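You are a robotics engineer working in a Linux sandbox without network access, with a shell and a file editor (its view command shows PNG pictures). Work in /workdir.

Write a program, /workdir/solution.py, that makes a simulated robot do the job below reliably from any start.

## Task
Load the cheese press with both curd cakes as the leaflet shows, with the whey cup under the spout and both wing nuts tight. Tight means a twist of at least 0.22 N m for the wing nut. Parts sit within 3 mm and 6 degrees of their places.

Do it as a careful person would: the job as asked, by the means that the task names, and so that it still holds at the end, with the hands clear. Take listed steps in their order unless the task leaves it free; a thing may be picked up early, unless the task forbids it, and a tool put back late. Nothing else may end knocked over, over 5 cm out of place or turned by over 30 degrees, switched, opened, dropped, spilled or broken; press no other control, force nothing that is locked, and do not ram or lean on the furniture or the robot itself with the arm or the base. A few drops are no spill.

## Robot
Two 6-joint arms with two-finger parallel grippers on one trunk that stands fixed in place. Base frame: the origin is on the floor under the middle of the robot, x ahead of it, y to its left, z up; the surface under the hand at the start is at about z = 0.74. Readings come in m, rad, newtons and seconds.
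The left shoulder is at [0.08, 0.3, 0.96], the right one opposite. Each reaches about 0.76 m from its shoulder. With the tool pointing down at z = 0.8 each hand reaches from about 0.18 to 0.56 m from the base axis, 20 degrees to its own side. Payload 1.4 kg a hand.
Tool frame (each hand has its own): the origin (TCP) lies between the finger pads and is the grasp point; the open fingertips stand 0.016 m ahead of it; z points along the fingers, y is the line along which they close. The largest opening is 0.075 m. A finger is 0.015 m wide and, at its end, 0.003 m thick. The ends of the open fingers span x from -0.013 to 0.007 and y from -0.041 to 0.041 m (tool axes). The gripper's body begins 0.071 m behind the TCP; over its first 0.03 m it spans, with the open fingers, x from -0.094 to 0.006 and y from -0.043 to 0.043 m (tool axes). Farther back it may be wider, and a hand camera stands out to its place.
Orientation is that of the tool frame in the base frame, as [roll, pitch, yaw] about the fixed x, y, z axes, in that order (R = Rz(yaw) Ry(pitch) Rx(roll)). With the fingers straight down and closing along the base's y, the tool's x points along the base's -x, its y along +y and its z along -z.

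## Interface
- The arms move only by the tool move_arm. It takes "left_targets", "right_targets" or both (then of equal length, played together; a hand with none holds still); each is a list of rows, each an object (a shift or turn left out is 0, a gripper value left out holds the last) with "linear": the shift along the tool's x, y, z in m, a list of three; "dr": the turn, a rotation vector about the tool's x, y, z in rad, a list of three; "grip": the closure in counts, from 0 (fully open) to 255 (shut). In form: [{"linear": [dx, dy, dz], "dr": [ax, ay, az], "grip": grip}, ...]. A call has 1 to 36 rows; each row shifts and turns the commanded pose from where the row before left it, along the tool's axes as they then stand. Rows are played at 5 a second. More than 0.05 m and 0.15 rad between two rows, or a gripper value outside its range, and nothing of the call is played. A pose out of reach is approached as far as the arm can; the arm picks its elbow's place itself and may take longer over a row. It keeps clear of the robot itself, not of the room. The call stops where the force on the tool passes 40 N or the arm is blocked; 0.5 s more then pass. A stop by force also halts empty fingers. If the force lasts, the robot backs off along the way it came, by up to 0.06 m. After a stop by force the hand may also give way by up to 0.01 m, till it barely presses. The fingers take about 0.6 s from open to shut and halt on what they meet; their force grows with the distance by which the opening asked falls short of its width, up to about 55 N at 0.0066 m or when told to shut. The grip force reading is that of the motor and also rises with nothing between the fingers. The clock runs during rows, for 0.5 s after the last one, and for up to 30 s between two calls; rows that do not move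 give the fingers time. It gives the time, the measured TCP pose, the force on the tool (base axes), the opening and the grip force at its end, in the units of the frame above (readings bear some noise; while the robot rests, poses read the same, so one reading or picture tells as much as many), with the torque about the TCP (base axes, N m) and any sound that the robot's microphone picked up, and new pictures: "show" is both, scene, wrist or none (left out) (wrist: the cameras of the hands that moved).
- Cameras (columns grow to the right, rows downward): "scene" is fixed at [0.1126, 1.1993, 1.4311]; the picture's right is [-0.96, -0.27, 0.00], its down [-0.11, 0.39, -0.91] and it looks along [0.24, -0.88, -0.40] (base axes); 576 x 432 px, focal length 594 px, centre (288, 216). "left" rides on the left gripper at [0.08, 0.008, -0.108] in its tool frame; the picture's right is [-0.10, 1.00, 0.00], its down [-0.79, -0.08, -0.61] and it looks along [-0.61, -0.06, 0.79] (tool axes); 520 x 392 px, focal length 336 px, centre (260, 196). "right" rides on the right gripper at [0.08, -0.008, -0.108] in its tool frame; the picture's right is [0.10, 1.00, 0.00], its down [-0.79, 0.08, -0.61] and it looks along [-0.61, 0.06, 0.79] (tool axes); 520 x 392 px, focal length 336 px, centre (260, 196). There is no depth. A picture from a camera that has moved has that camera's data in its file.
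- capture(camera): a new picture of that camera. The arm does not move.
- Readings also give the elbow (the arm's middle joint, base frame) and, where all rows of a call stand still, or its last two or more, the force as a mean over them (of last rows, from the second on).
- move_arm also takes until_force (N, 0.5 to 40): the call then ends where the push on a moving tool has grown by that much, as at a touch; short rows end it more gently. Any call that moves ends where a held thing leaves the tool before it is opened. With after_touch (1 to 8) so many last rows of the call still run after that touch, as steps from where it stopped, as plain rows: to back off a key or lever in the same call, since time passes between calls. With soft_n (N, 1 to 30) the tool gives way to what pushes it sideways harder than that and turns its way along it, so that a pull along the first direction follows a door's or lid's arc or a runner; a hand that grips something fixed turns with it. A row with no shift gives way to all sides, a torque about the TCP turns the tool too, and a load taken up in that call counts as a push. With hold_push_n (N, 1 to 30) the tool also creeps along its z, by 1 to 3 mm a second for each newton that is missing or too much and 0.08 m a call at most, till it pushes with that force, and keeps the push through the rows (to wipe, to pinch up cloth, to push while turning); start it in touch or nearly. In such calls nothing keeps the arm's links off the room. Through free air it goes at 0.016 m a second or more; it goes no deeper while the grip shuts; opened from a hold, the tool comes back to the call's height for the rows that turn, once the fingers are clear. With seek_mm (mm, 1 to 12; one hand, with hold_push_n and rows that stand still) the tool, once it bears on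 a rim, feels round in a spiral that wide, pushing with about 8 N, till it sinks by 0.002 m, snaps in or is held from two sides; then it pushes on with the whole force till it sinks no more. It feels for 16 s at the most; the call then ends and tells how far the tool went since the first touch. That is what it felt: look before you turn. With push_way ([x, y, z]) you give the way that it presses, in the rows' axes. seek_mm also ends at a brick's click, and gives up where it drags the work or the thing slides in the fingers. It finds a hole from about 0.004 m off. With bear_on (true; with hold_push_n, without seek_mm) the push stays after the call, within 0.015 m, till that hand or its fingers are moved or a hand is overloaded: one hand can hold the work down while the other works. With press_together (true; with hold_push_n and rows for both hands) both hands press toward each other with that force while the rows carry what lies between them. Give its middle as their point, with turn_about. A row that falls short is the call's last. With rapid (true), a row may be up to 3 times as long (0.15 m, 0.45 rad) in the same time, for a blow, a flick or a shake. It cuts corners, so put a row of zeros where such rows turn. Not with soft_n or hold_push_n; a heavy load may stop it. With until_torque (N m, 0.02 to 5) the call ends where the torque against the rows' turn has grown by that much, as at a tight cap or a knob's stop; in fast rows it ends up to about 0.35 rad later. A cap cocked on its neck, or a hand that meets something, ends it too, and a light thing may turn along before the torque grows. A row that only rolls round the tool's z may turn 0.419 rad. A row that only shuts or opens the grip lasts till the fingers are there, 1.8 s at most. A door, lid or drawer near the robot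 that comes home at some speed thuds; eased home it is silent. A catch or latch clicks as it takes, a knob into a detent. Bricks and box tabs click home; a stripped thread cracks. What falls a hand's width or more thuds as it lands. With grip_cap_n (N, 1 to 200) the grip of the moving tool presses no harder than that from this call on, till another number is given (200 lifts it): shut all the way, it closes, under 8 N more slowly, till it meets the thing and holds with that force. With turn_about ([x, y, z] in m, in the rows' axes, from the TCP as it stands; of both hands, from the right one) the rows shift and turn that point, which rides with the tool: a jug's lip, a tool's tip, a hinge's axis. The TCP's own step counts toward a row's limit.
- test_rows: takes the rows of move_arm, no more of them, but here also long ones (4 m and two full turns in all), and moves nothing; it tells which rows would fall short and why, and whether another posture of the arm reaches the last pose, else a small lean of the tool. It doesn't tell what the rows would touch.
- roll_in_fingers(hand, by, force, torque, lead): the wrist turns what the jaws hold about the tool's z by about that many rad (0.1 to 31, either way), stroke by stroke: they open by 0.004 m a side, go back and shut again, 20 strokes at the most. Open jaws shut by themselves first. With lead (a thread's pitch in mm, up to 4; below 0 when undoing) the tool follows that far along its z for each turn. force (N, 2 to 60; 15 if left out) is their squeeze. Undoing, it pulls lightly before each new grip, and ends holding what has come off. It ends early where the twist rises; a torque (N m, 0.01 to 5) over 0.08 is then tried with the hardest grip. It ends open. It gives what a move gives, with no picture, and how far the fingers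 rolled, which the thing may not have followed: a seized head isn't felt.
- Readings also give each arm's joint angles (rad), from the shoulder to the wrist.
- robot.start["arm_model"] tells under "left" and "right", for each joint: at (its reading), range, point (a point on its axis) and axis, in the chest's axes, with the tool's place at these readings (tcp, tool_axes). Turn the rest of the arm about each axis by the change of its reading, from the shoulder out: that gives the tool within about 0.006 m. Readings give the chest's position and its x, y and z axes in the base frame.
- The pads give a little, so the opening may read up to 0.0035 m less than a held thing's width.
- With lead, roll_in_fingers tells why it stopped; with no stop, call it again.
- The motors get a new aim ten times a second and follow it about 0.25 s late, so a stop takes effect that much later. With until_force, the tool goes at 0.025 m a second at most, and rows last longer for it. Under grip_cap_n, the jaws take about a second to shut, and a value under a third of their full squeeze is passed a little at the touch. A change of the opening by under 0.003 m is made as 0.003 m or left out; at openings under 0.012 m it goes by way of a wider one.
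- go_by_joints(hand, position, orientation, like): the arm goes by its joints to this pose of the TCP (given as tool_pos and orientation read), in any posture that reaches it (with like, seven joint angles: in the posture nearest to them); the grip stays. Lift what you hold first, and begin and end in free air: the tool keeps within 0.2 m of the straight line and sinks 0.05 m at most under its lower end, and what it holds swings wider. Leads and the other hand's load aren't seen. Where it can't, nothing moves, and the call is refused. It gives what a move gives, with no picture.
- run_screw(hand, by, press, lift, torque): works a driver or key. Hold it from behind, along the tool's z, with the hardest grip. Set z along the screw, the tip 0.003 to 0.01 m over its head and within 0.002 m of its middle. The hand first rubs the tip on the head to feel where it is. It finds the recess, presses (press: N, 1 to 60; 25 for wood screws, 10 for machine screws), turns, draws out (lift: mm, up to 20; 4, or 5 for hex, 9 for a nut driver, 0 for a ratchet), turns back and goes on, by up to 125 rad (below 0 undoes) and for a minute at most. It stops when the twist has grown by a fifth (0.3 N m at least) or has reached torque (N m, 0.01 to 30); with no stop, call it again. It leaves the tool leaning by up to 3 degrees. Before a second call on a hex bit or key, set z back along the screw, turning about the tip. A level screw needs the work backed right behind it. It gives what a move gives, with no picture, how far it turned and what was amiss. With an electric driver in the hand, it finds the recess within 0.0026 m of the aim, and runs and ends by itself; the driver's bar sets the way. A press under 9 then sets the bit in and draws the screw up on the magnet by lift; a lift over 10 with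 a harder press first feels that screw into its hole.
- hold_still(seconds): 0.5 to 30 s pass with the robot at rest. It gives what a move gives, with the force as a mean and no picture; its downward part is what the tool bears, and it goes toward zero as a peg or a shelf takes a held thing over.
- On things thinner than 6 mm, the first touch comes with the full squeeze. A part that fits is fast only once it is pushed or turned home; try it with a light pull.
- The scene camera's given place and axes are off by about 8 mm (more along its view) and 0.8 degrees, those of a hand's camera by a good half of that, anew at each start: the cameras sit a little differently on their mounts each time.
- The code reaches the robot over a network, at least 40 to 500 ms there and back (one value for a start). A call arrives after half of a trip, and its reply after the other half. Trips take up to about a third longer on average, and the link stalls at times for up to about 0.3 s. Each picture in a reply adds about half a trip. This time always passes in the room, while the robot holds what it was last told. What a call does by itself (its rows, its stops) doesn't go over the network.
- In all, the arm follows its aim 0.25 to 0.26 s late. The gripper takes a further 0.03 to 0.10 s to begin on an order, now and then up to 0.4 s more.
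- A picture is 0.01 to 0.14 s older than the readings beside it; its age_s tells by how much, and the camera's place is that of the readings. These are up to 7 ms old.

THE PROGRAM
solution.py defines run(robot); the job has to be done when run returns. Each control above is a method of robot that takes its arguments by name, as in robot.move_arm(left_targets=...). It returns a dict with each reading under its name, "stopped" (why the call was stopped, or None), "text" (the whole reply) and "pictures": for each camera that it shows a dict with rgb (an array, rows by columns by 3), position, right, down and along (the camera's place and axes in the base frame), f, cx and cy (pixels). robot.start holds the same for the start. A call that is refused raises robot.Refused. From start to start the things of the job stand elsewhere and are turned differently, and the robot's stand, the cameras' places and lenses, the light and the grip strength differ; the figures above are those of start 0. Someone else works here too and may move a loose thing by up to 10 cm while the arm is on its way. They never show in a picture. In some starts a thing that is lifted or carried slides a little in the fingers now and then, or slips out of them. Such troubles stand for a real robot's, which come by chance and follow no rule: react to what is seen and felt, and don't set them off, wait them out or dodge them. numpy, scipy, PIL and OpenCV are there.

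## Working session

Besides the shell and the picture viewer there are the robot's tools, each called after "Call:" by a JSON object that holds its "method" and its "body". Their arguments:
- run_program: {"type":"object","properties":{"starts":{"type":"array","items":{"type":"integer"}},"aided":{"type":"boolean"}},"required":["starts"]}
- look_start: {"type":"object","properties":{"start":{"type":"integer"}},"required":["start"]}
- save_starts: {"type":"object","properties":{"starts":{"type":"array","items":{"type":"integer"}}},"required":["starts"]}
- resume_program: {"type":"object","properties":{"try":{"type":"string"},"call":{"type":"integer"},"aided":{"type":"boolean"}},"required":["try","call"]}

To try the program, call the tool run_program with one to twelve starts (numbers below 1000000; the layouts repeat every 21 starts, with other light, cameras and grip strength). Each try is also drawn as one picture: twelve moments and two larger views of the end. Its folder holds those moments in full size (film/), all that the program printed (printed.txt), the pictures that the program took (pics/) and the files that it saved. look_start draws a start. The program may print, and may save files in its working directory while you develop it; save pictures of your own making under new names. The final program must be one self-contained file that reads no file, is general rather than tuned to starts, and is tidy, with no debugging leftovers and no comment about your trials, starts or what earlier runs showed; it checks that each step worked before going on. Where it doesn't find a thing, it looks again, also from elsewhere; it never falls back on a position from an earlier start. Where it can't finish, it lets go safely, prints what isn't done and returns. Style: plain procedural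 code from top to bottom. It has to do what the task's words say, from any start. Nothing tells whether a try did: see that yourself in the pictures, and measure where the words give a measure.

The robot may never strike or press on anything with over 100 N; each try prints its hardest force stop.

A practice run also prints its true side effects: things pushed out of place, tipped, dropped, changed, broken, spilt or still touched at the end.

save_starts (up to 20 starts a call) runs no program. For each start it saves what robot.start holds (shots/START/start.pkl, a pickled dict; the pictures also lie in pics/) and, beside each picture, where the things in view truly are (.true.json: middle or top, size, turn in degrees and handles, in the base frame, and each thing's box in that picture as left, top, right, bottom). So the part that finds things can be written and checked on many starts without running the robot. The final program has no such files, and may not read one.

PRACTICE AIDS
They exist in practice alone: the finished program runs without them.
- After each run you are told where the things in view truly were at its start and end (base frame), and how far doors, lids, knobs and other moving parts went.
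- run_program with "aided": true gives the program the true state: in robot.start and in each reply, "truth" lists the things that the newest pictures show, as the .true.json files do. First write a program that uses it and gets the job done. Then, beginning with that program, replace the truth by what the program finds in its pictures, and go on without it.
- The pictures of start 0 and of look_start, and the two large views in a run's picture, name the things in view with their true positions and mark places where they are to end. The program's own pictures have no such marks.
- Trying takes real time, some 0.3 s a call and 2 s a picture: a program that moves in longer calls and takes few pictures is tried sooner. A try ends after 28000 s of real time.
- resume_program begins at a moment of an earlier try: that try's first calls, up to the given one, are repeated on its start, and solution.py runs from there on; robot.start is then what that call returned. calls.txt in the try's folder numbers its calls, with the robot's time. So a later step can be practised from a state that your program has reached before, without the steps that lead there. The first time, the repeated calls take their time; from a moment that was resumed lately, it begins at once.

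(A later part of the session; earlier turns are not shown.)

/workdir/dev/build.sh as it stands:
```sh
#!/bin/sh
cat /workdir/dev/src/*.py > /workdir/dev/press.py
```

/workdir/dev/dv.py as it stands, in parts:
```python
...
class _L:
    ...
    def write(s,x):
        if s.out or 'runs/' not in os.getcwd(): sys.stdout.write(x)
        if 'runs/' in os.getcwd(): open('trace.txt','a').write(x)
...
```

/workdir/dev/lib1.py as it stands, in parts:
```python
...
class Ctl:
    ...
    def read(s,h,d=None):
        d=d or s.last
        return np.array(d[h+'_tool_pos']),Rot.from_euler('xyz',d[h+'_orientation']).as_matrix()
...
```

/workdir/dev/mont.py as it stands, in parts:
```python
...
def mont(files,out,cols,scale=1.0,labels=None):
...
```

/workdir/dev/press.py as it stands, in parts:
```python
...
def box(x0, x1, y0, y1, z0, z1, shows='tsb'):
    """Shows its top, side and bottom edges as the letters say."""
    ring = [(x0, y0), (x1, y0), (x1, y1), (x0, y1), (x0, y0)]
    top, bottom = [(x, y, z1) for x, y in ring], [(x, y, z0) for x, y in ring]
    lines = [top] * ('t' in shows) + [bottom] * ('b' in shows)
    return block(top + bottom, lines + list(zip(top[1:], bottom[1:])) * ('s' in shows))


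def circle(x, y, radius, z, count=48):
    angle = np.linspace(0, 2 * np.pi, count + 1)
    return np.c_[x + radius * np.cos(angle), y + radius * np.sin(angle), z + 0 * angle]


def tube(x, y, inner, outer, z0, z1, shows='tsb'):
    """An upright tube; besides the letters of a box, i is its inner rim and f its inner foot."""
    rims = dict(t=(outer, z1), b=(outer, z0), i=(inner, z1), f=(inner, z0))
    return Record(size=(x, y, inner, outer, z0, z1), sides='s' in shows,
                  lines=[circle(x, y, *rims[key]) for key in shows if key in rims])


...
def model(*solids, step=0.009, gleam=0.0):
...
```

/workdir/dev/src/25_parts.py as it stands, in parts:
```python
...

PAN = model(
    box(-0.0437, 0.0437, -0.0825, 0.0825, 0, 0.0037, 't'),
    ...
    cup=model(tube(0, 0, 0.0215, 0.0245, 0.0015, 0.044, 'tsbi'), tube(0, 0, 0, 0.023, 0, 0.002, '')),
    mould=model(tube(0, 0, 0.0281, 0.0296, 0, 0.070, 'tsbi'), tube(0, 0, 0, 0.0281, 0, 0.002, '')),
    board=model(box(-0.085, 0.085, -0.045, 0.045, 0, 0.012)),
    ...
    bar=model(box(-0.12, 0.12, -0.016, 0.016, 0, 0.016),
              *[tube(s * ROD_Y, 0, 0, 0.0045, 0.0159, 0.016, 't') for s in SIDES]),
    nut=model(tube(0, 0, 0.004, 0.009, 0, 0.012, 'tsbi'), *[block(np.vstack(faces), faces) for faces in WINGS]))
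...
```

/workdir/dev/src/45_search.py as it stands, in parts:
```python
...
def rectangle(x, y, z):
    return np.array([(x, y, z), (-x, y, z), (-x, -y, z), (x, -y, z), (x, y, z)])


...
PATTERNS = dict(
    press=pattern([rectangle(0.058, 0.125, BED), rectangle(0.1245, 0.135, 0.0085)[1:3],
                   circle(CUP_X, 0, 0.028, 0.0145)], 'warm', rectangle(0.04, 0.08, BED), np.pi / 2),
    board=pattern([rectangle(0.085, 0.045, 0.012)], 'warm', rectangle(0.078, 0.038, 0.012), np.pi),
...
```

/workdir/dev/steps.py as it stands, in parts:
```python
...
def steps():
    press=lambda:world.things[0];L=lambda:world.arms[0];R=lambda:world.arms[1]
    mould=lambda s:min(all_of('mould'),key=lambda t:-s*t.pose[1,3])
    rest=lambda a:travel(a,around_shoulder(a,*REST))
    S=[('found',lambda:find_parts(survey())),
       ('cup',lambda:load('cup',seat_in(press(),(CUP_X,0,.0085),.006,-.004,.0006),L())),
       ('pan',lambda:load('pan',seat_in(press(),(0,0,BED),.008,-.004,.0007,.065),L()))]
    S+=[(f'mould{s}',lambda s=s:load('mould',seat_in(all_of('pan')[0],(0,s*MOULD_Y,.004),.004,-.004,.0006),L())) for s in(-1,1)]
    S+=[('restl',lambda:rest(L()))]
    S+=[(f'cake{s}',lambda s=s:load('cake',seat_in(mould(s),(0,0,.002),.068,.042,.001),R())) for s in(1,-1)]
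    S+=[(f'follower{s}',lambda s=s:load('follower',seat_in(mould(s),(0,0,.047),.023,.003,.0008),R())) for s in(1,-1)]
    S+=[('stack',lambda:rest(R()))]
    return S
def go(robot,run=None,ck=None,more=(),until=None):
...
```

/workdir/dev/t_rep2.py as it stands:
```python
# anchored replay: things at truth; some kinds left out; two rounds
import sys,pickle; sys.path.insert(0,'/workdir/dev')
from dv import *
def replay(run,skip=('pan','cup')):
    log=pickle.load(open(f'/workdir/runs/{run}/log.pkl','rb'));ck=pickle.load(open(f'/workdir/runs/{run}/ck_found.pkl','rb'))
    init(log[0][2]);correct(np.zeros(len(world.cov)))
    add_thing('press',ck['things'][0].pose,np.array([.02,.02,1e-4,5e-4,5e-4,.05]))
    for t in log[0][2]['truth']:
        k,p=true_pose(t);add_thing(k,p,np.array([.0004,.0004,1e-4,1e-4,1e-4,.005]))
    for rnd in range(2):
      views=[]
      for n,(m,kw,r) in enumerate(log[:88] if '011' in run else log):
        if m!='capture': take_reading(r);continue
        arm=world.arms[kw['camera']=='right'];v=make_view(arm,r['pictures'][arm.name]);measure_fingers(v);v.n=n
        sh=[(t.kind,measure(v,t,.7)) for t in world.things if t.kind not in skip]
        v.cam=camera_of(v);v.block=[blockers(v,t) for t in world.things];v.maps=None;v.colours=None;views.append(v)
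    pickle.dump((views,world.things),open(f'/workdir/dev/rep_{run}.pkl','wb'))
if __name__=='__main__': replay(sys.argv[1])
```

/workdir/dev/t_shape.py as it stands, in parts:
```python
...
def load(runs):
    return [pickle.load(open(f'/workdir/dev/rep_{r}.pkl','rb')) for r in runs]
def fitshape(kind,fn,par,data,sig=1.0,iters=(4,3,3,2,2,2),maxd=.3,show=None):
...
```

View /workdir/runs/016_start1/film.png

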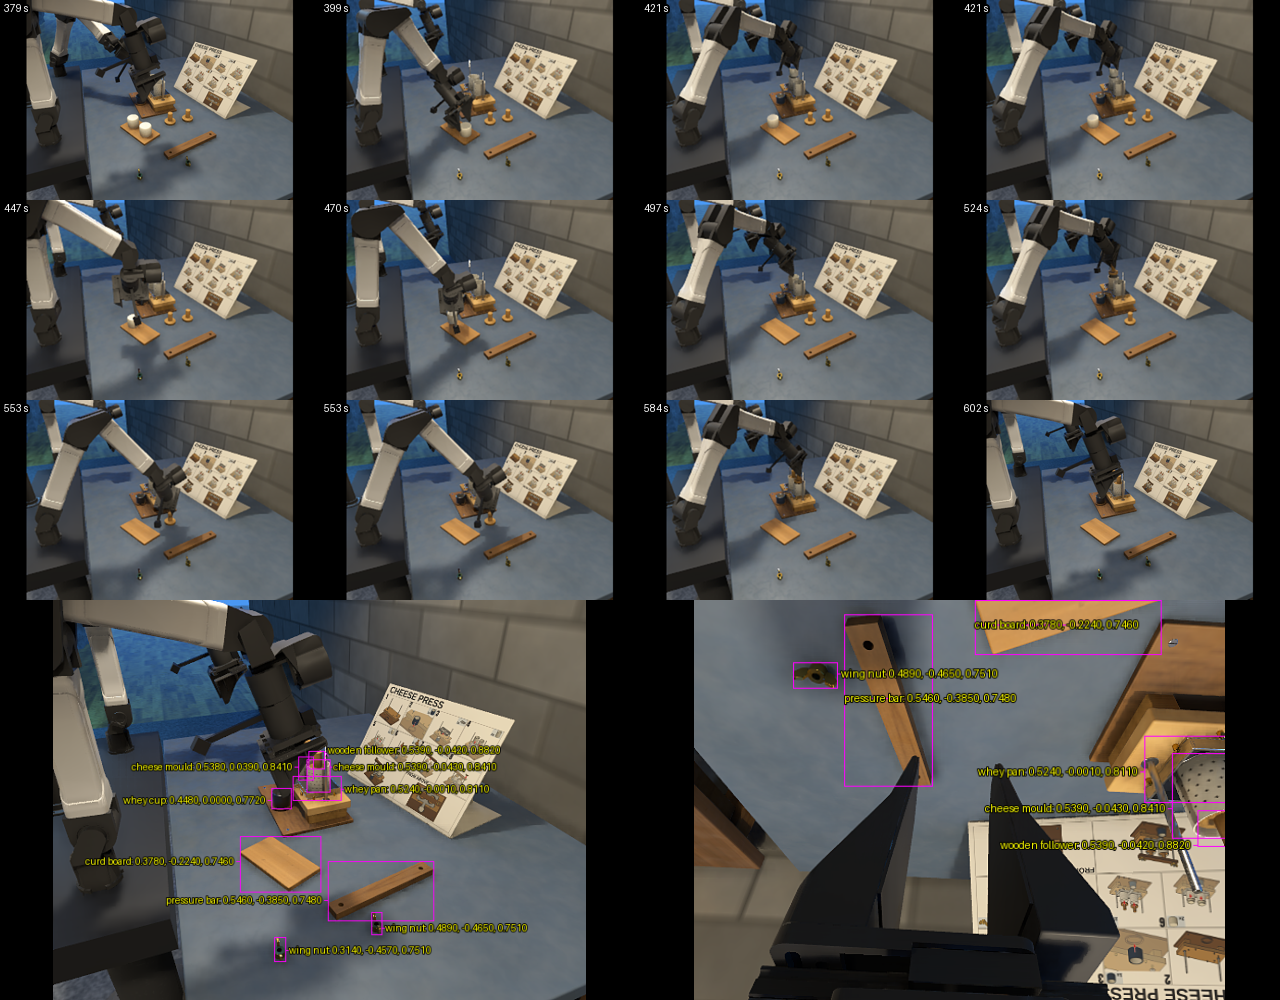

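```bash
cd /workdir/dev; cat t_shape.py; cat t_rep3.py; cat t_z.py; cat mont.py
```

```text
import sys,pickle; sys.path.insert(0,'/workdir/dev')
from dv import *
def load(runs):
    return [pickle.load(open(f'/workdir/dev/rep_{r}.pkl','rb')) for r in runs]
def fitshape(kind,fn,par,data,sig=1.0,iters=(4,3,3,2,2,2),maxd=.3,show=None):
    names=list(par);x=np.array([par[k] for k in names],float);x0=x.copy();K=len(x)
    obs=[];things=[]
    for views,ths in data:
        for i,t in enumerate(ths):
            if t.kind!=kind: continue
            things.append(t.pose.copy())
            for v in views:
                seen=inv(v.cam)@t.pose
                if i<len(v.block) and norm(seen[:3,3])<maxd and in_picture(v,project(v,seen[:3,3]),-30): obs.append([v,len(things)-1,v.block[i],np.zeros(6)])
    N=K+3*len(things)+6*len(obs);mk=lambda x:fn(Record(**dict(zip(names,x/1000))))
    for o in obs:
        seen=inv(o[0].cam)@things[o[1]];A=adjoint(inv(seen))*np.array([.001]*3+[.004]*3)
        v=o[0];v.maps=make_view(v.arm,dict(rgb=v.image,f=1,cx=1,cy=1)).maps
        f=fit_edges(v,mk(x),seen,A@A.T,o[2]);v.maps=None
        if f: D=f.pose@inv(seen);o[3]=np.r_[D[:3,3],turn_of(D)]
    for reach in iters:
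        sh=mk(x);H=np.zeros((N,N));g=np.zeros(N);tot=cnt=0;pics=[]
        pert=[[mk(x+s*np.eye(K)[k]*.004) for s in(1,-1)] for k in range(K)]
        for n,(v,ti,bl,d) in enumerate(obs):
            seen=frame(d[:3],d[3:])@inv(v.cam)@things[ti];eye=inv(seen)[:3,3]
            p,w=visible_edges(v,sh,seen,bl)
            if len(p)<20: H[K+3*len(things)+6*n+np.arange(6),K+3*len(things)+6*n+np.arange(6)]+=1e8;continue
            allp=outline(sh,eye)[0];idx=norm(allp[None]-p[:,None],axis=2).argmin(1)
            pix,nor,rates=image_edges(v,seen,p,w);ac=np.einsum('ni,nij->nj',nor,rates)
            J=np.zeros((len(p),N))
            for k in range(K):
                for s,ps in zip((1,-1),pert[k]):
                    q=outline(ps,eye)[0]
                    if len(q)==len(allp): J[:,k]=((project(v,carry(seen,q[idx]))-pix)*nor).sum(1)/.004*s;break
            J[:,K+3*ti:K+3*ti+3]=ac[:,[0,1,5]];o=K+3*len(things)+6*n;J[:,o:o+6]=ac@adjoint(inv(seen))
            off,cl=find_edges(v,pix,nor,reach,sh.gleam);wt=cl/(1+(off*3/reach)**2)**2
            H+=J.T*wt@J;g+=J.T*wt@off;pr=1/np.array([.0007]*3+[.003]*3)**2;H[o+np.arange(6),o+np.arange(6)]+=pr;g[o:o+6]-=pr*d
            tot+=np.sum(np.minimum(2*cl,1)*(np.abs(off)<1));cnt+=len(p);pics.append((np.ptp(pix,axis=0).max(),v,pix))
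        H[np.arange(K),np.arange(K)]+=1/sig**2;g[:K]-=(x-x0)/sig**2
        for ti in range(len(things)): H[K+3*ti+np.arange(3),K+3*ti+np.arange(3)]+=1/np.array([.003,.003,.1])**2
        dx=np.linalg.solve(H,g);x+=dx[:K]
        for ti in range(len(things)): a=dx[K+3*ti:K+3*ti+3];things[ti]=things[ti]@upright(a[0],a[1],0,a[2])
        for n,o in enumerate(obs): o[3]+=dx[K+3*len(things)+6*n:][:6]
    print([((inv(t.pose)@p)[:2,3]*1e3).round(1) for t,p in zip([t for v,ths in data for t in ths if t.kind==kind],things)])
    sd=np.sqrt(np.diag(inv(H))[:K])
    print(kind,len(obs),'share %.2f'%(tot/cnt),' '.join(f'{k}={a:.2f}({b:.2f})' for k,a,b in zip(names,x,sd)))
    if show:
        ims=[]
        for _,v,pix in sorted(pics,key=lambda p:-p[0])[:show]:
            lo=np.maximum(pix.min(0)-8,0).astype(int);hi=(pix.max(0)+8).astype(int);s=max(2,int(460/(hi-lo).max()))
            im=v.image[lo[1]:hi[1],lo[0]:hi[0]];ims.append(dots(255*(im/np.percentile(im,99.5))**.8,[(pix-lo,(255,0,0))],s)[::-1,::-1])
        return ims
if __name__=='__main__':
    data=load(['010_start1','010_start2','010_start14']);ims=[]
    ims+=fitshape('cup',lambda p:model(tube(0,0,p.ri,p.ro,0,p.h2,'stb'),tube(0,0,p.ri,p.rt,p.h2,p.h,'i'),tube(0,0,0,p.ri,0,p.f,'t')),dict(ri=21.5,ro=24.2,rt=23,h2=43,h=44,f=3),data,show=4)
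    ims+=fitshape('cake',lambda p:model(tube(0,0,0,p.r,p.z0,p.z1,'s'),tube(0,0,0,p.rt,0,p.h,'tb')),dict(r=25.5,z0=4,z1=41,rt=23,h=45),data,show=4)
    ims+=fitshape('mould',lambda p:model(tube(0,0,p.ri,p.ro,0,p.h,'tsbi'),tube(0,0,0,p.ri,0,p.f,'t')),dict(ri=27.5,ro=29.5,h=70,f=2),data,show=4)
    ims+=fitshape('follower',lambda p:model(tube(0,0,0,p.r,0,p.t),tube(0,0,0,p.rs,p.t,p.h)),dict(r=26,t=11.5,rs=11,h=54),data,show=4)
    mont(ims,'/workdir/dev/m.png',4)
# replay the looks of a run with the present vision code (static things only until the first grip)
import sys,pickle; sys.path.insert(0,'/workdir/dev')
from dv import *
run=sys.argv[1];log=pickle.load(open(f'/workdir/runs/{run}/log.pkl','rb'))
class R:
    start=log[0][2];Refused=Exception
    def __init__(s): s.k=0
    def _n(s,**kw):
        s.k+=1;return log[s.k][2]
    move_arm=capture=_n
r=R();begin(Logged(r));P.follow=lambda arm,*a,**k: take_reading(r._n())
views=survey();find_parts(views)
for t in world.things: say(tell(t))
trace(False);L=world.arms[0]
for n in range(r.k+1,min(len(log),59)):
    if log[n][0]=='capture': r.k=n-1;P.look(L,all_of('cup')[0]);say(tell(all_of('cup')[0]))
    else: take_reading(log[n][2])
import sys,pickle; sys.path.insert(0,'/workdir/dev')
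from dv import *
ims=[];lab=[]
def best(kind,pt,n,r):
    c=[]
    for run in('010_start1','010_start2','010_start14'):
        views,ths=pickle.load(open(f'rep_{run}.pkl','rb'))
        for t in ths:
            if t.kind!=kind: continue
            for v in views:
                for p in pt:
                    a=carry(inv(v.cam)@t.pose,np.array([p]))[0];u=project(v,a)
                    if a[2]>.04 and in_picture(v,u,20) and not any(covered(sh,carry(inv(at)@mount_of(v.arm),a[None]),(inv(at)@mount_of(v.arm))[:3,3],.003)[0] for sh,at in hand_parts(v.opening)[:3]):
                        h=int(r*v.focal/a[2]);x,y=u.round().astype(int);c.append((a[2],v.image[max(y-h,0):y+h,max(x-h,0):x+h].copy(),run,v.n))
    for d,im,run,k in sorted(c,key=lambda c:c[0])[:n]:
        im=255*(im/np.percentile(im,99.7)).clip(0,1)**.75;ims.append(cv2.resize(im,(380,380),interpolation=cv2.INTER_CUBIC).clip(0,255).astype(np.uint8)[::-1,::-1].copy());lab.append(f'{run} {k} {d:.3f}')
best('bar',[(.1,0,.016),(-.1,0,.016)],5,.02);best('press',[(0,.1,.2),(0,-.1,.2)],5,.016);best('nut',[(0,0,.01)],5,.025)
mont(ims,'m.png',5,1,lab)
import sys
from PIL import Image, ImageDraw
def mont(files,out,cols,scale=1.0,labels=None):
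    ims=[Image.open(f).convert('RGB') if isinstance(f,str) else Image.fromarray(f) for f in files]
    w=int(max(i.width for i in ims)*scale);h=int(max(i.height for i in ims)*scale)
    rows=(len(ims)+cols-1)//cols
    M=Image.new('RGB',(w*cols,h*rows))
    for k,i in enumerate(ims):
        i=i.resize((int(i.width*scale),int(i.height*scale)),Image.LANCZOS)
        d=ImageDraw.Draw(i); d.text((3,3),labels[k] if labels else (files[k][-30:] if isinstance(files[k],str) else str(k)),fill=(255,255,0))
        M.paste(i,((k%cols)*w,(k//cols)*h))
    M.save(out)
if __name__=='__main__':
    mont(sys.argv[4:],sys.argv[1],int(sys.argv[2]),float(sys.argv[3]))
```

```bash
cd /workdir/dev; cat > t_shape5.py <<'E'
from t_shape import *
data=load(['010_start1','010_start2','010_start14','011_start0']);ims=[]
def press(p):
  B=.062;T=.010
  return model(
    box(-p.x0, p.x1, -p.py, p.py, p.z0, T, 'tb'),
    box(-p.bx, p.bx, -p.by, p.by, p.bz, B),
    tube(-p.cx, 0, p.ri, p.ro, T, p.rh, 'tbif'),
    *[box(-0.05, 0.05, s * 0.1 - 0.015, s * 0.1 + 0.015, T, .0415, '') for s in SIDES],
    *[tube(0, s * p.ry, 0, p.rr, B, p.top, 'ts') for s in SIDES],
    *[tube(0, s * p.ry, 0, p.wr, B, p.wh, 't') for s in SIDES],
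    *[tube(a * x, s * y, 0, p.pr, B, p.ph, 'sb') for a in SIDES for s in SIDES for x, y in ((p.ax, p.ay), (p.ex, p.ey))])
ims+=fitshape('press',press,dict(x0=124.5,x1=62,py=135,z0=0,bx=58,by=125,bz=43.5,cx=89.6,ri=25.5,ro=31,rh=16,ry=100,rr=4,top=210,wr=8.4,wh=63,pr=2.7,ph=69.6,ax=48.7,ay=55,ex=27,ey=87.6),data,show=4,maxd=.45,iters=(5,4,4,3,3,3,2,2,2))
mont([cv2.resize(i,None,fx=930/i.shape[1],fy=930/i.shape[1]) for i in ims],'/workdir/dev/m.png',2)
ims=fitshape('bar',lambda p:model(box(-p.x,p.x,-p.y,p.y,0,p.h),*[tube(s*p.ry,0,0,p.r,p.h-.0001,p.h,'t') for s in SIDES]),dict(x=120,y=16,h=16,ry=100,r=5),data,show=4,maxd=.35)
E
time python3 t_shape5.py
```

```text
Traceback (most recent call last):
  File "/workdir/dev/t_shape5.py", line 13, in <module>
    ims+=fitshape('press',press,dict(x0=124.5,x1=62,py=135,z0=0,bx=58,by=125,bz=43.5,cx=89.6,ri=25.5,ro=31,rh=16,ry=100,rr=4,top=210,wr=8.4,wh=63,pr=2.7,ph=69.6,ax=48.7,ay=55,ex=27,ey=87.6),data,show=4,maxd=.45,iters=(5,4,4,3,3,3,2,2,2))
         ~~~~~~~~^^^^^^^^^^^^^^^^^^^^^^^^^^^^^^^^^^^^^^^^^^^^^^^^^^^^^^^^^^^^^^^^^^^^^^^^^^^^^^^^^^^^^^^^^^^^^^^^^^^^^^^^^^^^^^^^^^^^^^^^^^^^^^^^^^^^^^^^^^^^^^^^^^^^^^^^^^^^^^^^^^^^^^^^^^^^^^^^^^^^^^^^^^^^^^^^^^^^^^^^^^^^^^^^^^^^^^^^^^^^
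  File "/workdir/dev/t_shape.py", line 19, in fitshape
    f=fit_edges(v,mk(x),seen,A@A.T,o[2]);v.maps=None
  File "/workdir/dev/press.py", line 603, in fit_edges
    points, ways = visible_edges(view, shape, posed(x), others)
                   ~~~~~~~~~~~~~^^^^^^^^^^^^^^^^^^^^^^^^^^^^^^^
  File "/workdir/dev/press.py", line 542, in visible_edges
    keep[keep] = ~covered(other, carry(inv(at), ahead[keep]), inv(at)[:3, 3], margin)
                  ~~~~~~~^^^^^^^^^^^^^^^^^^^^^^^^^^^^^^^^^^^^^^^^^^^^^^^^^^^^^^^^^^^^
  File "/workdir/dev/press.py", line 181, in covered
    points, ray = points @ inv(shape.squeeze), (eye - points) @ inv(shape.squeeze)
                               ^^^^^^^^^^^^^
AttributeError: 'types.SimpleNamespace' object has no attribute 'squeeze'

real	0m1.449s
user	0m0.879s
sys	0m0.589s
```

```bash
cd /workdir/dev; (for r in 010_start1 010_start2; do python3 t_rep2.py $r; done) & (for r in 010_start14 011_start0; do python3 t_rep2.py $r; done); wait; time python3 t_shape5.py
```

```text
[array([-0.4, -0.3]), array([-0.4, -0.1]), array([-0.9, -0.9]), array([-0.3,  0. ])]
press 40 share 0.92 x0=124.00(0.08) x1=62.26(0.19) py=134.28(0.07) z0=1.99(0.07) bx=58.05(0.05) by=124.50(0.07) bz=43.40(0.05) cx=89.22(0.08) ri=25.39(0.05) ro=30.92(0.05) rh=16.56(0.07) ry=99.84(0.05) rr=3.79(0.02) top=209.73(0.15) wr=8.90(0.07) wh=63.98(0.09) pr=2.63(0.04) ph=69.60(1.00) ax=49.08(0.10) ay=54.93(0.08) ex=27.76(0.10) ey=87.34(0.08)
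[array([ 0.2, -0.1]), array([ 0.4, -0.1]), array([ 0.4, -0.1]), array([-0., -0.])]
bar 20 share 0.97 x=120.09(0.25) y=16.00(0.03) h=15.56(0.08) ry=99.98(0.23) r=4.79(0.05)
real	1m4.810s
user	1m41.605s
sys	0m5.302s
```

View /workdir/dev/m.png

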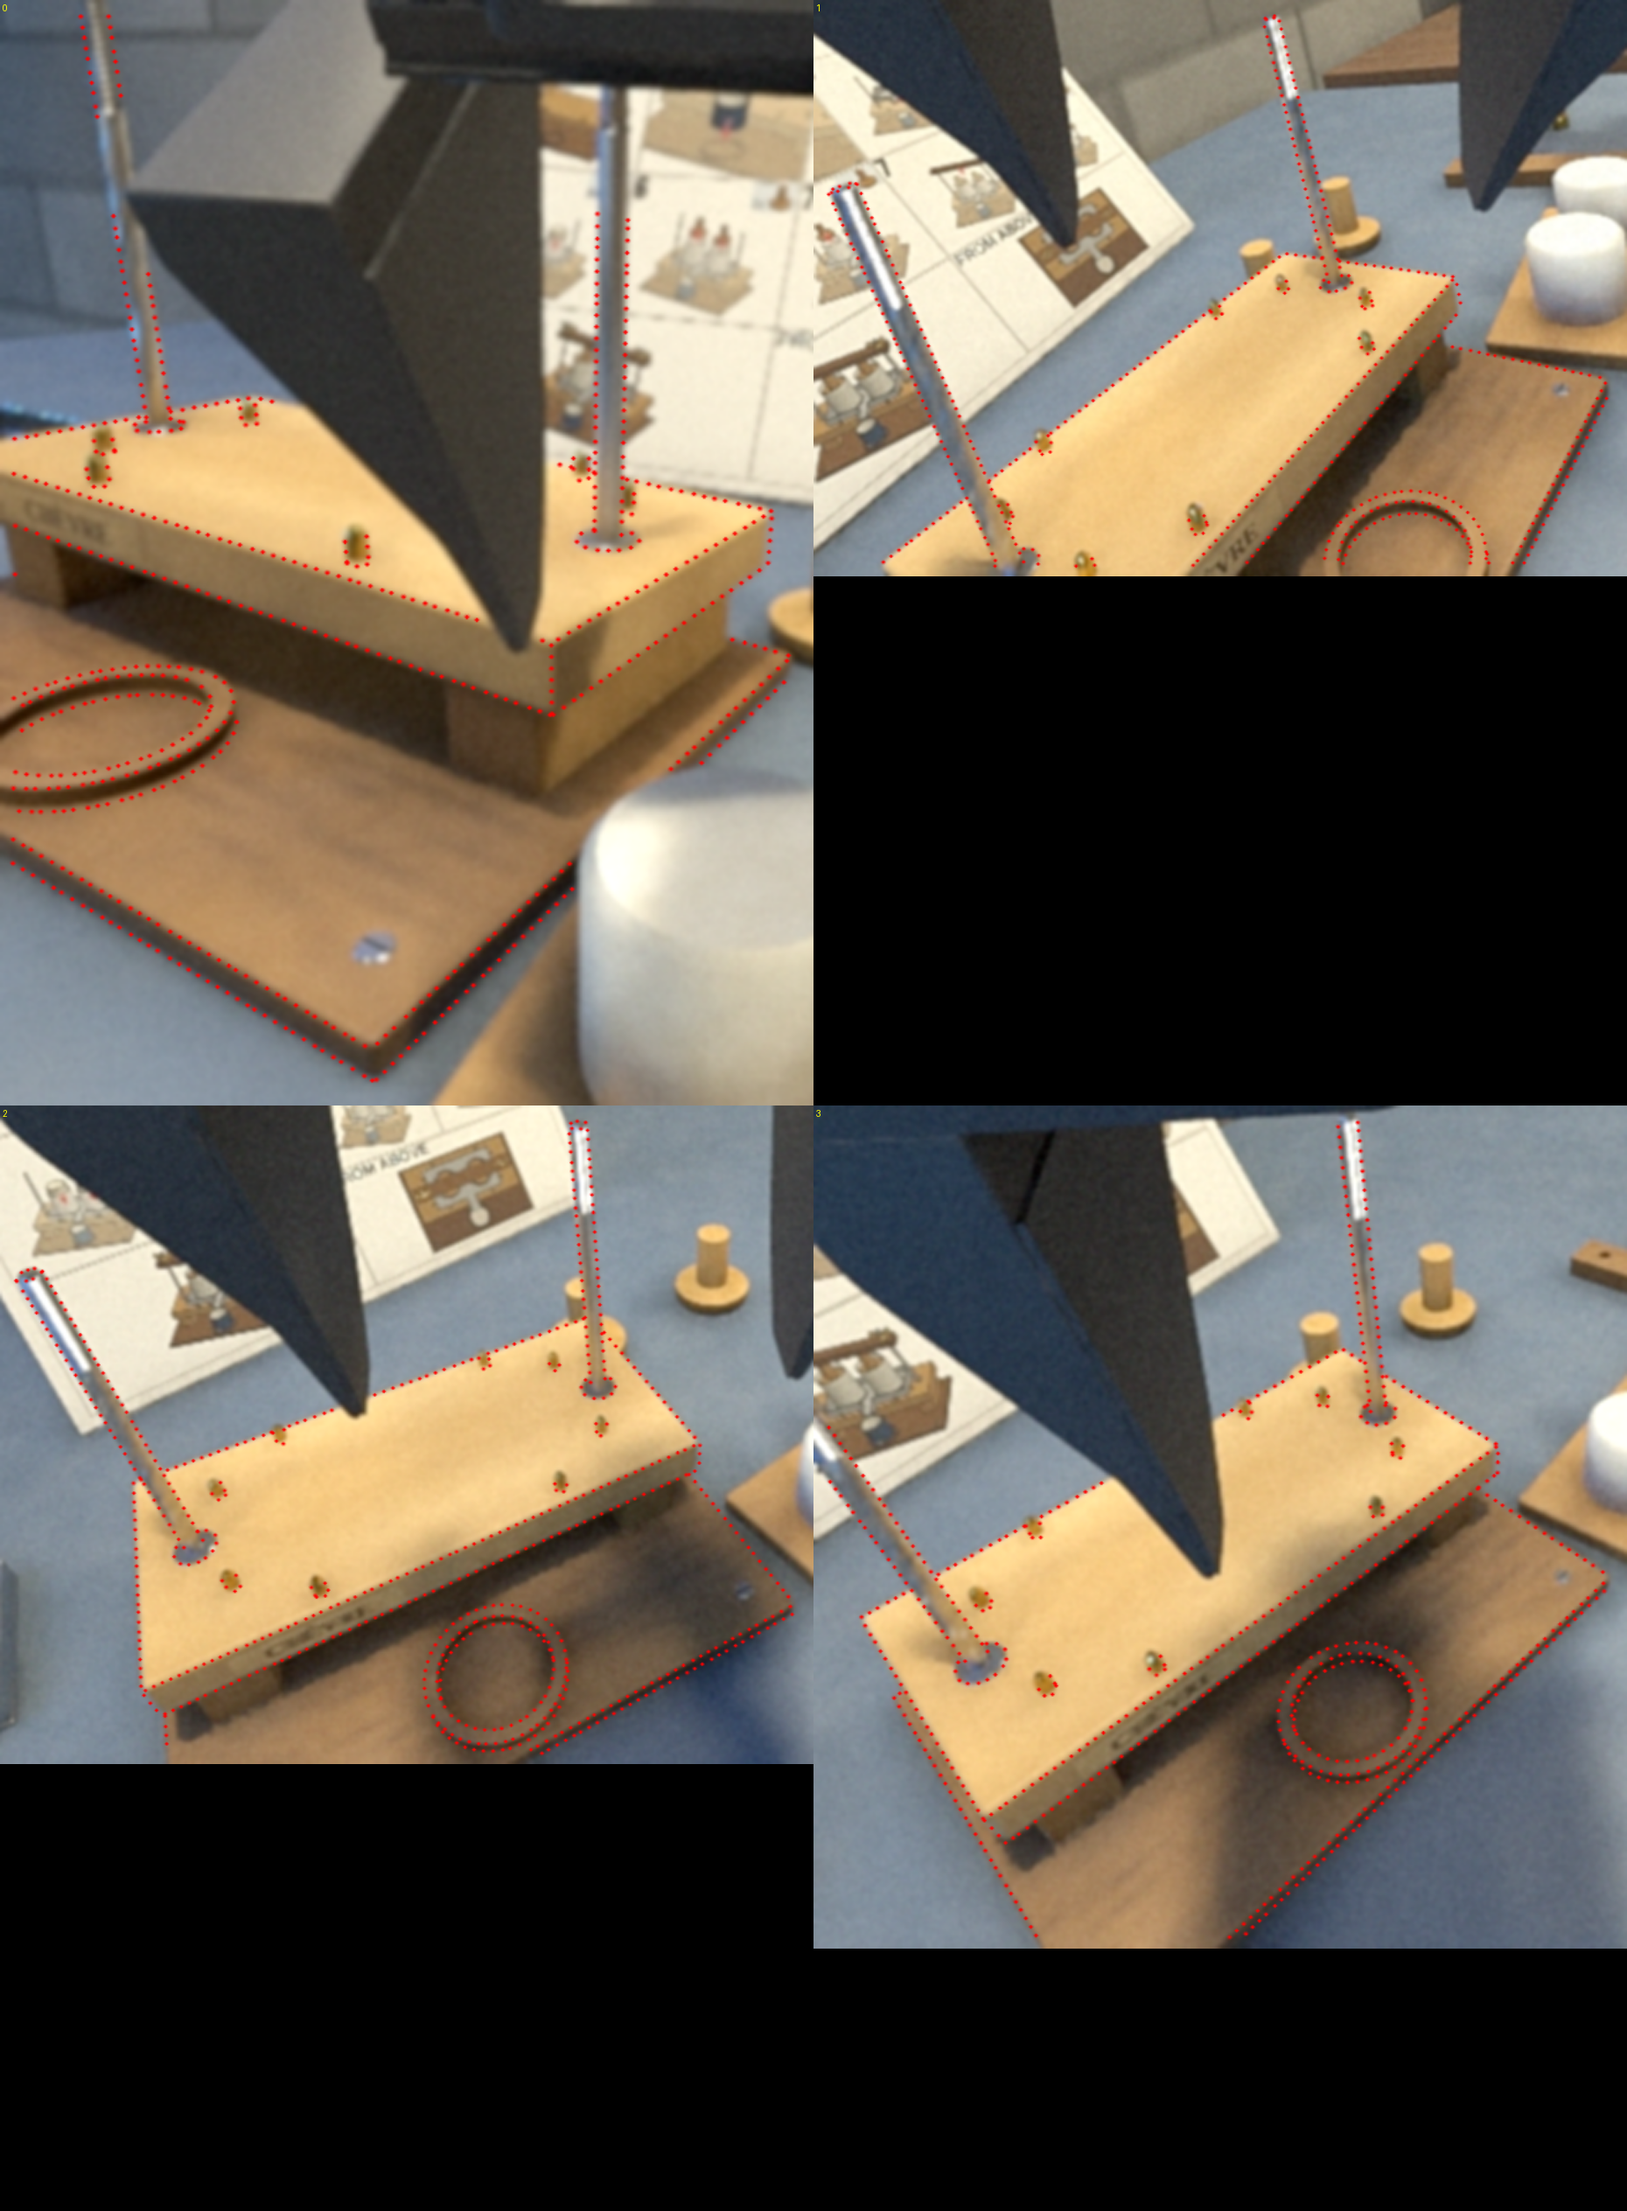

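```bash
cd /workdir/dev; python3 - <<'E'
import re
s=open('t_shape5.py').read()
s=s.replace("*[tube(0, s * p.ry, 0, p.rr, B, p.top, 'ts') for s in SIDES],","*[tube(0, s * p.ry, 0, p.rr, p.th, p.top, 'tsb') for s in SIDES],*[tube(0, s * p.ry, 0, p.rl, B, p.th, 's') for s in SIDES],")
s=s.replace("rr=4,top=210","rr=4,rl=3.5,th=174,top=210").replace("z0=0,","z0=2,")
s=s[:s.index('mont(')]
open('t_shape5.py','w').write(s)
E
python3 t_shape5.py
```

```text
[array([-0.4, -0.3]), array([-0.3, -0.1]), array([-0.9, -0.9]), array([-0.3,  0. ])]
press 40 share 0.92 x0=124.01(0.08) x1=62.26(0.19) py=134.29(0.07) z0=2.00(0.07) bx=58.05(0.05) by=124.51(0.07) bz=43.40(0.05) cx=89.22(0.08) ri=25.39(0.05) ro=30.93(0.05) rh=16.56(0.07) ry=99.83(0.05) rr=3.69(0.04) rl=3.83(0.02) th=173.71(0.23) top=209.76(0.15) wr=8.90(0.07) wh=63.98(0.09) pr=2.63(0.04) ph=69.60(1.00) ax=49.08(0.10) ay=54.94(0.08) ex=27.76(0.10) ey=87.33(0.08)
```

```bash
cd /workdir/dev; python3 - <<'E'
s=open('src/25_parts.py').read()
a=s.index('BED = ');b=s.index('PAN = model')
s=s[:a]+'''PLATE = 0.010
BED = 0.062
ROD_Y = 0.100
ROD_TOP = 0.210
CUP_X = -0.0893
MOULD_Y = 0.040
SIDES = (1, -1)

PRESS = model(
    box(-0.124, 0.0623, -0.1343, 0.1343, 0.002, PLATE, 'tb'),
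    box(-0.058, 0.058, -0.1245, 0.1245, 0.0434, BED),
    tube(CUP_X, 0, 0.0254, 0.0309, PLATE, 0.0165, 'tbif'),
    *[box(-0.05, 0.05, s * 0.1 - 0.015, s * 0.1 + 0.015, PLATE, 0.0434, '') for s in SIDES],
    *[tube(0, s * ROD_Y, 0, 0.00385, BED, ROD_TOP, 'ts') for s in SIDES],
    *[tube(0, s * ROD_Y, 0, 0.0089, BED, 0.064, 't') for s in SIDES],
    *[tube(a * x, s * y, 0, 0.0026, BED, 0.0696, 'sb')
      for a in SIDES for s in SIDES for x, y in ((0.0491, 0.055), (0.0278, 0.0873))])

'''+s[b:]
s=s.replace("tube(s * ROD_Y, 0, 0, 0.0045, 0.0159, 0.016, 't')","tube(s * ROD_Y, 0, 0, 0.0048, 0.0159, 0.016, 't')")
s=s.replace("tube(0, 0, 0, 0.0281, 0, 0.002, '')","tube(0, 0, 0, 0.0281, 0, 0.0035, '')")
open('src/25_parts.py','w').write(s)
s=open('src/45_search.py').read()
s=s.replace("rectangle(0.058, 0.125, BED), rectangle(0.1245, 0.135, 0.0085)[1:3]","rectangle(0.058, 0.1245, BED), rectangle(0.124, 0.1343, PLATE)[1:3]").replace("circle(CUP_X, 0, 0.028, 0.0145)","circle(CUP_X, 0, 0.028, 0.0165)")
open('src/45_search.py','w').write(s)
s=open('steps.py').read()
s=s.replace("(CUP_X,0,.0085),.006","(CUP_X,0,PLATE),.0065").replace("(0,0,.002),.068,.042","(0,0,.0035),.0665,.0405").replace("(0,0,.047),.023,.003","(0,0,.049),.021,.001")
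open('steps.py','w').write(s)
E
sh build.sh; cat > ../solution.py <<'E'
import sys; sys.path.insert(0,'/workdir/dev')
from steps import *
def run(robot): go(robot)
E
```

```text
(no output)
```

Call:
{"method": "run_program", "body": {"starts": [0,2,14,3], "aided": true}}

```text
start 0: the program ran to its end; ended at 626 s after 319 calls; force stops 0; side effects: none; picture: runs/017_start0/film.png
truly, at the start (base frame, m): whey pan middle [0.579, 0.25, 0.749], turned -70.0 degrees; cheese mould middle [0.331, 0.287, 0.775], turned -122.0 degrees; curd cake middle [0.337, -0.179, 0.774], turned -101.0 degrees; wooden follower middle [0.45, -0.178, 0.767], turned -63.0 degrees; cheese mould middle [0.442, 0.234, 0.775], turned -88.0 degrees; curd cake middle [0.321, -0.262, 0.774], turned -101.0 degrees; wooden follower middle [0.504, -0.297, 0.767], turned -80.0 degrees; pressure bar middle [0.576, -0.388, 0.748], turned -9.0 degrees; whey cup middle [0.605, 0.403, 0.762], turned -64.0 degrees; wing nut middle [0.477, -0.482, 0.751], turned -127.0 degrees; wing nut middle [0.386, -0.352, 0.751], turned -98.0 degrees; curd board middle [0.329, -0.22, 0.746], turned -101.0 degrees
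truly, at the end (base frame, m): whey pan middle [0.524, -0.001, 0.811], turned -90.0 degrees; cheese mould middle [0.539, 0.039, 0.841], turned -63.0 degrees; wooden follower middle [0.538, -0.042, 0.882], turned -134.0 degrees; cheese mould middle [0.538, -0.041, 0.841], turned -169.0 degrees; wooden follower middle [0.539, 0.039, 0.882], turned -4.0 degrees; pressure bar middle [0.576, -0.388, 0.748], turned -9.0 degrees; whey cup middle [0.448, -0.001, 0.772], turned -44.0 degrees; wing nut middle [0.477, -0.482, 0.751], turned -127.0 degrees; wing nut middle [0.386, -0.352, 0.751], turned -98.0 degrees; curd board middle [0.329, -0.22, 0.746], turned -101.0 degrees
[71 t=160 w=182] DONE cup est [452.   -4.3 772.9] yaw 19.7 tilt 0.8 | true [448.  -1. 772.] yaw -44.0 tilt 0
[111 t=233 w=260] DONE pan est [522.7  -4.5 811.8] yaw -0.7 tilt 0.7 | true [524.  -1. 811.] yaw -90.0 tilt 0
[144 t=294 w=312] DONE mould est [539.7 -44.1 842.1] yaw -81.0 tilt 0.3 | true [538. -41. 841.] yaw -170.0 tilt 0
[184 t=366 w=377] DONE mould est [541.3  35.3 841.9] yaw 59.3 tilt 0.2 | true [540.  39. 841.] yaw -64.0 tilt 0
[225 t=443 w=449] DONE cake est [540.1  35.  833.4] yaw -41.9 tilt 0.1 | true [540.  38. 832.] yaw -144.0 tilt 0
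[251 t=495 w=496] DONE cake est [539.7 -44.9 833.5] yaw -81.6 tilt 0.8 | true [540. -42. 832.] yaw 178.0 tilt 0
[275 t=543 w=543] DONE follower est [539.9  36.3 882.2] yaw 77.7 tilt 0.1 | true [539.  39. 882.] yaw -4.0 tilt 0
[318 t=620 w=621] DONE follower est [539.6 -45.1 881.8] yaw -71.0 tilt 0.4 | true [538. -42. 882.] yaw -134.0 tilt 0

start 2: the program ran to its end; ended at 629 s after 316 calls; force stops 0; side effects: none; picture: runs/017_start2/film.png
truly, at the start (base frame, m): whey pan middle [0.562, 0.332, 0.749], turned -86.0 degrees; cheese mould middle [0.407, 0.36, 0.775], turned -56.0 degrees; curd cake middle [0.443, -0.141, 0.774], turned -81.0 degrees; wooden follower middle [0.634, -0.088, 0.767], turned -75.0 degrees; cheese mould middle [0.38, 0.223, 0.775], turned -72.0 degrees; curd cake middle [0.457, -0.224, 0.774], turned -81.0 degrees; wooden follower middle [0.643, -0.194, 0.767], turned -95.0 degrees; pressure bar middle [0.498, -0.339, 0.748], turned 9.0 degrees; whey cup middle [0.413, 0.462, 0.762], turned -69.0 degrees; wing nut middle [0.397, -0.458, 0.751], turned -81.0 degrees; wing nut middle [0.568, -0.456, 0.751], turned -85.0 degrees; curd board middle [0.45, -0.182, 0.746], turned -81.0 degrees
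truly, at the end (base frame, m): whey pan middle [0.524, 0.05, 0.811], turned -90.0 degrees; cheese mould middle [0.537, 0.01, 0.841], turned -53.0 degrees; curd cake middle [0.536, 0.011, 0.832], turned -69.0 degrees; wooden follower middle [0.538, 0.009, 0.882], turned -124.0 degrees; cheese mould middle [0.538, 0.089, 0.841], turned 178.0 degrees; wooden follower middle [0.539, 0.089, 0.882], turned -65.0 degrees; pressure bar middle [0.498, -0.339, 0.748], turned 9.0 degrees; whey cup middle [0.448, 0.049, 0.772], turned -38.0 degrees; wing nut middle [0.397, -0.458, 0.751], turned -81.0 degrees; wing nut middle [0.568, -0.456, 0.751], turned -85.0 degrees; curd board middle [0.45, -0.182, 0.746], turned -81.0 degrees
[70 t=152 w=180] DONE cup est [450.7  51.1 772.1] yaw 30.1 tilt 1.1 | true [448.  49. 772.] yaw -38.0 tilt 0
[102 t=208 w=243] DONE pan est [521.7  52.9 811.7] yaw 0.0 tilt 1.2 | true [524.  50. 811.] yaw -90.0 tilt 0
[131 t=263 w=293] DONE mould est [539.1  13.7 842. ] yaw 0.2 tilt 0.7 | true [538.  10. 841.] yaw -54.0 tilt 0
[158 t=315 w=339] DONE mould est [538.5  92.5 841.4] yaw -110.1 tilt 0.4 | true [539.  89. 841.] yaw 177.0 tilt 0
Trying again: the cake is not where it was.
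Trying again: the cake is not where it was.
[209 t=425 w=441] DONE cake est [540.7  91.2 832.8] yaw -19.8 tilt 0.6 | true [537.  88. 832.] yaw -104.0 tilt 0
Trying again: the cake is not where it was.
Trying again: the cake is not where it was.
Trying again: the cake is not where it was.
[261 t=528 w=530] DONE cake est [542.7  13.1 832.8] yaw 8.7 tilt 0.9 | true [536.  11. 832.] yaw -69.0 tilt 0
[288 t=575 w=575] DONE follower est [538.6  91.7 882.1] yaw 30.1 tilt 0.6 | true [539.  89. 882.] yaw -65.0 tilt 0
[315 t=623 w=627] DONE follower est [538.   12.2 882.2] yaw -50.3 tilt 0.7 | true [538.   9. 882.] yaw -124.0 tilt 0

start 14: the program ran to its end; ended at 163 s after 80 calls; force stops 0; side effects: none; picture: runs/017_start14/film.png
truly, at the start (base frame, m): whey pan middle [0.63, 0.269, 0.749], turned -71.0 degrees; cheese mould middle [0.49, 0.312, 0.775], turned -107.0 degrees; curd cake middle [0.42, -0.209, 0.774], turned -80.0 degrees; wooden follower middle [0.677, -0.227, 0.767], turned -97.0 degrees; cheese mould middle [0.475, 0.188, 0.775], turned -98.0 degrees; curd cake middle [0.434, -0.292, 0.774], turned -80.0 degrees; wooden follower middle [0.543, -0.3, 0.767], turned -84.0 degrees; pressure bar middle [0.57, -0.392, 0.748], turned 5.0 degrees; whey cup middle [0.459, 0.396, 0.762], turned -71.0 degrees; wing nut middle [0.367, -0.471, 0.751], turned -54.0 degrees; wing nut middle [0.465, -0.469, 0.751], turned -52.0 degrees; curd board middle [0.427, -0.25, 0.746], turned -80.0 degrees
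truly, at the end (base frame, m): whey pan middle [0.63, 0.269, 0.749], turned -71.0 degrees; cheese mould middle [0.49, 0.312, 0.775], turned -107.0 degrees; curd cake middle [0.42, -0.209, 0.774], turned -80.0 degrees; wooden follower middle [0.677, -0.227, 0.767], turned -97.0 degrees; cheese mould middle [0.475, 0.188, 0.775], turned -98.0 degrees; curd cake middle [0.434, -0.292, 0.774], turned -80.0 degrees; wooden follower middle [0.543, -0.3, 0.767], turned -84.0 degrees; pressure bar middle [0.57, -0.392, 0.748], turned 5.0 degrees; whey cup middle [0.499, -0.001, 0.772], turned -41.0 degrees; wing nut middle [0.367, -0.471, 0.751], turned -54.0 degrees; wing nut middle [0.465, -0.469, 0.751], turned -52.0 degrees; curd board middle [0.427, -0.25, 0.746], turned -80.0 degrees; press leaflet middle [0.86, 0.103, 0.873], turned -95.0 degrees
[80 t=163 w=191] DONE cup est [510.1  -1.3 772.4] yaw 30.3 tilt 0.7 | true [499.  -1. 772.] yaw -41.0 tilt 0
[80 t=163 w=191] FAILED Trouble('no way to hold the pan') ['<lambda>:8', 'load:1319']

start 3: the program ran to its end; ended at 520 s after 287 calls; force stops 0; side effects: none; picture: runs/017_start3/film.png
truly, at the start (base frame, m): whey pan middle [0.557, 0.231, 0.749], turned -91.0 degrees; cheese mould middle [0.333, 0.226, 0.775], turned -74.0 degrees; curd cake middle [0.367, -0.18, 0.774], turned -84.0 degrees; wooden follower middle [0.509, -0.181, 0.767], turned -89.0 degrees; cheese mould middle [0.449, 0.21, 0.775], turned -91.0 degrees; curd cake middle [0.377, -0.263, 0.774], turned -84.0 degrees; wooden follower middle [0.614, -0.313, 0.767], turned -98.0 degrees; pressure bar middle [0.543, -0.384, 0.748], turned -2.0 degrees; whey cup middle [0.54, 0.435, 0.762], turned -80.0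 degrees; wing nut middle [0.389, -0.479, 0.751], turned -80.0 degrees; wing nut middle [0.638, -0.464, 0.751], turned -77.0 degrees; curd board middle [0.372, -0.222, 0.746], turned -84.0 degrees
truly, at the end (base frame, m): whey pan middle [0.523, 0.0, 0.811], turned -91.0 degrees; cheese mould middle [0.538, 0.04, 0.841], turned -5.0 degrees; wooden follower middle [0.537, -0.04, 0.882], turned -140.0 degrees; cheese mould middle [0.537, -0.04, 0.841], turned -82.0 degrees; wooden follower middle [0.538, 0.04, 0.882], turned -48.0 degrees; pressure bar middle [0.543, -0.384, 0.748], turned -2.0 degrees; whey cup middle [0.447, 0.0, 0.772], turned -66.0 degrees; wing nut middle [0.638, -0.464, 0.751], turned -77.0 degrees; curd board middle [0.372, -0.222, 0.746], turned -84.0 degrees
[69 t=142 w=172] DONE cup est [445.4  -3.7 772. ] yaw 10.5 tilt 1.1 | true [447.   0. 772.] yaw -66.0 tilt 0
[118 t=222 w=259] DONE pan est [515.6  -1.4 810.6] yaw -0.3 tilt 1.3 | true [523.   0. 811.] yaw -90.0 tilt 0
[150 t=277 w=310] DONE mould est [532.9 -40.8 842.1] yaw 9.8 tilt 0.5 | true [538. -40. 841.] yaw -81.0 tilt 0
[172 t=317 w=347] DONE mould est [535.5  39.6 841.6] yaw 70.3 tilt 0.4 | true [539.  41. 841.] yaw -5.0 tilt 0
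[200 t=369 w=390] DONE cake est [534.7  40.1 833.1] yaw -39.4 tilt 0.4 | true [539.  41. 832.] yaw -123.0 tilt 0
[231 t=422 w=445] DONE cake est [534.9 -41.1 831.3] yaw 38.9 tilt 0.4 | true [537. -41. 832.] yaw -45.0 tilt 0
[256 t=465 w=486] DONE follower est [534.1  40.  881.6] yaw 49.9 tilt 0.7 | true [538.  40. 882.] yaw -48.0 tilt 0
[286 t=515 w=535] DONE follower est [532.1 -40.6 881.7] yaw -51.1 tilt 0.5 | true [537. -40. 882.] yaw -140.0 tilt 0
```

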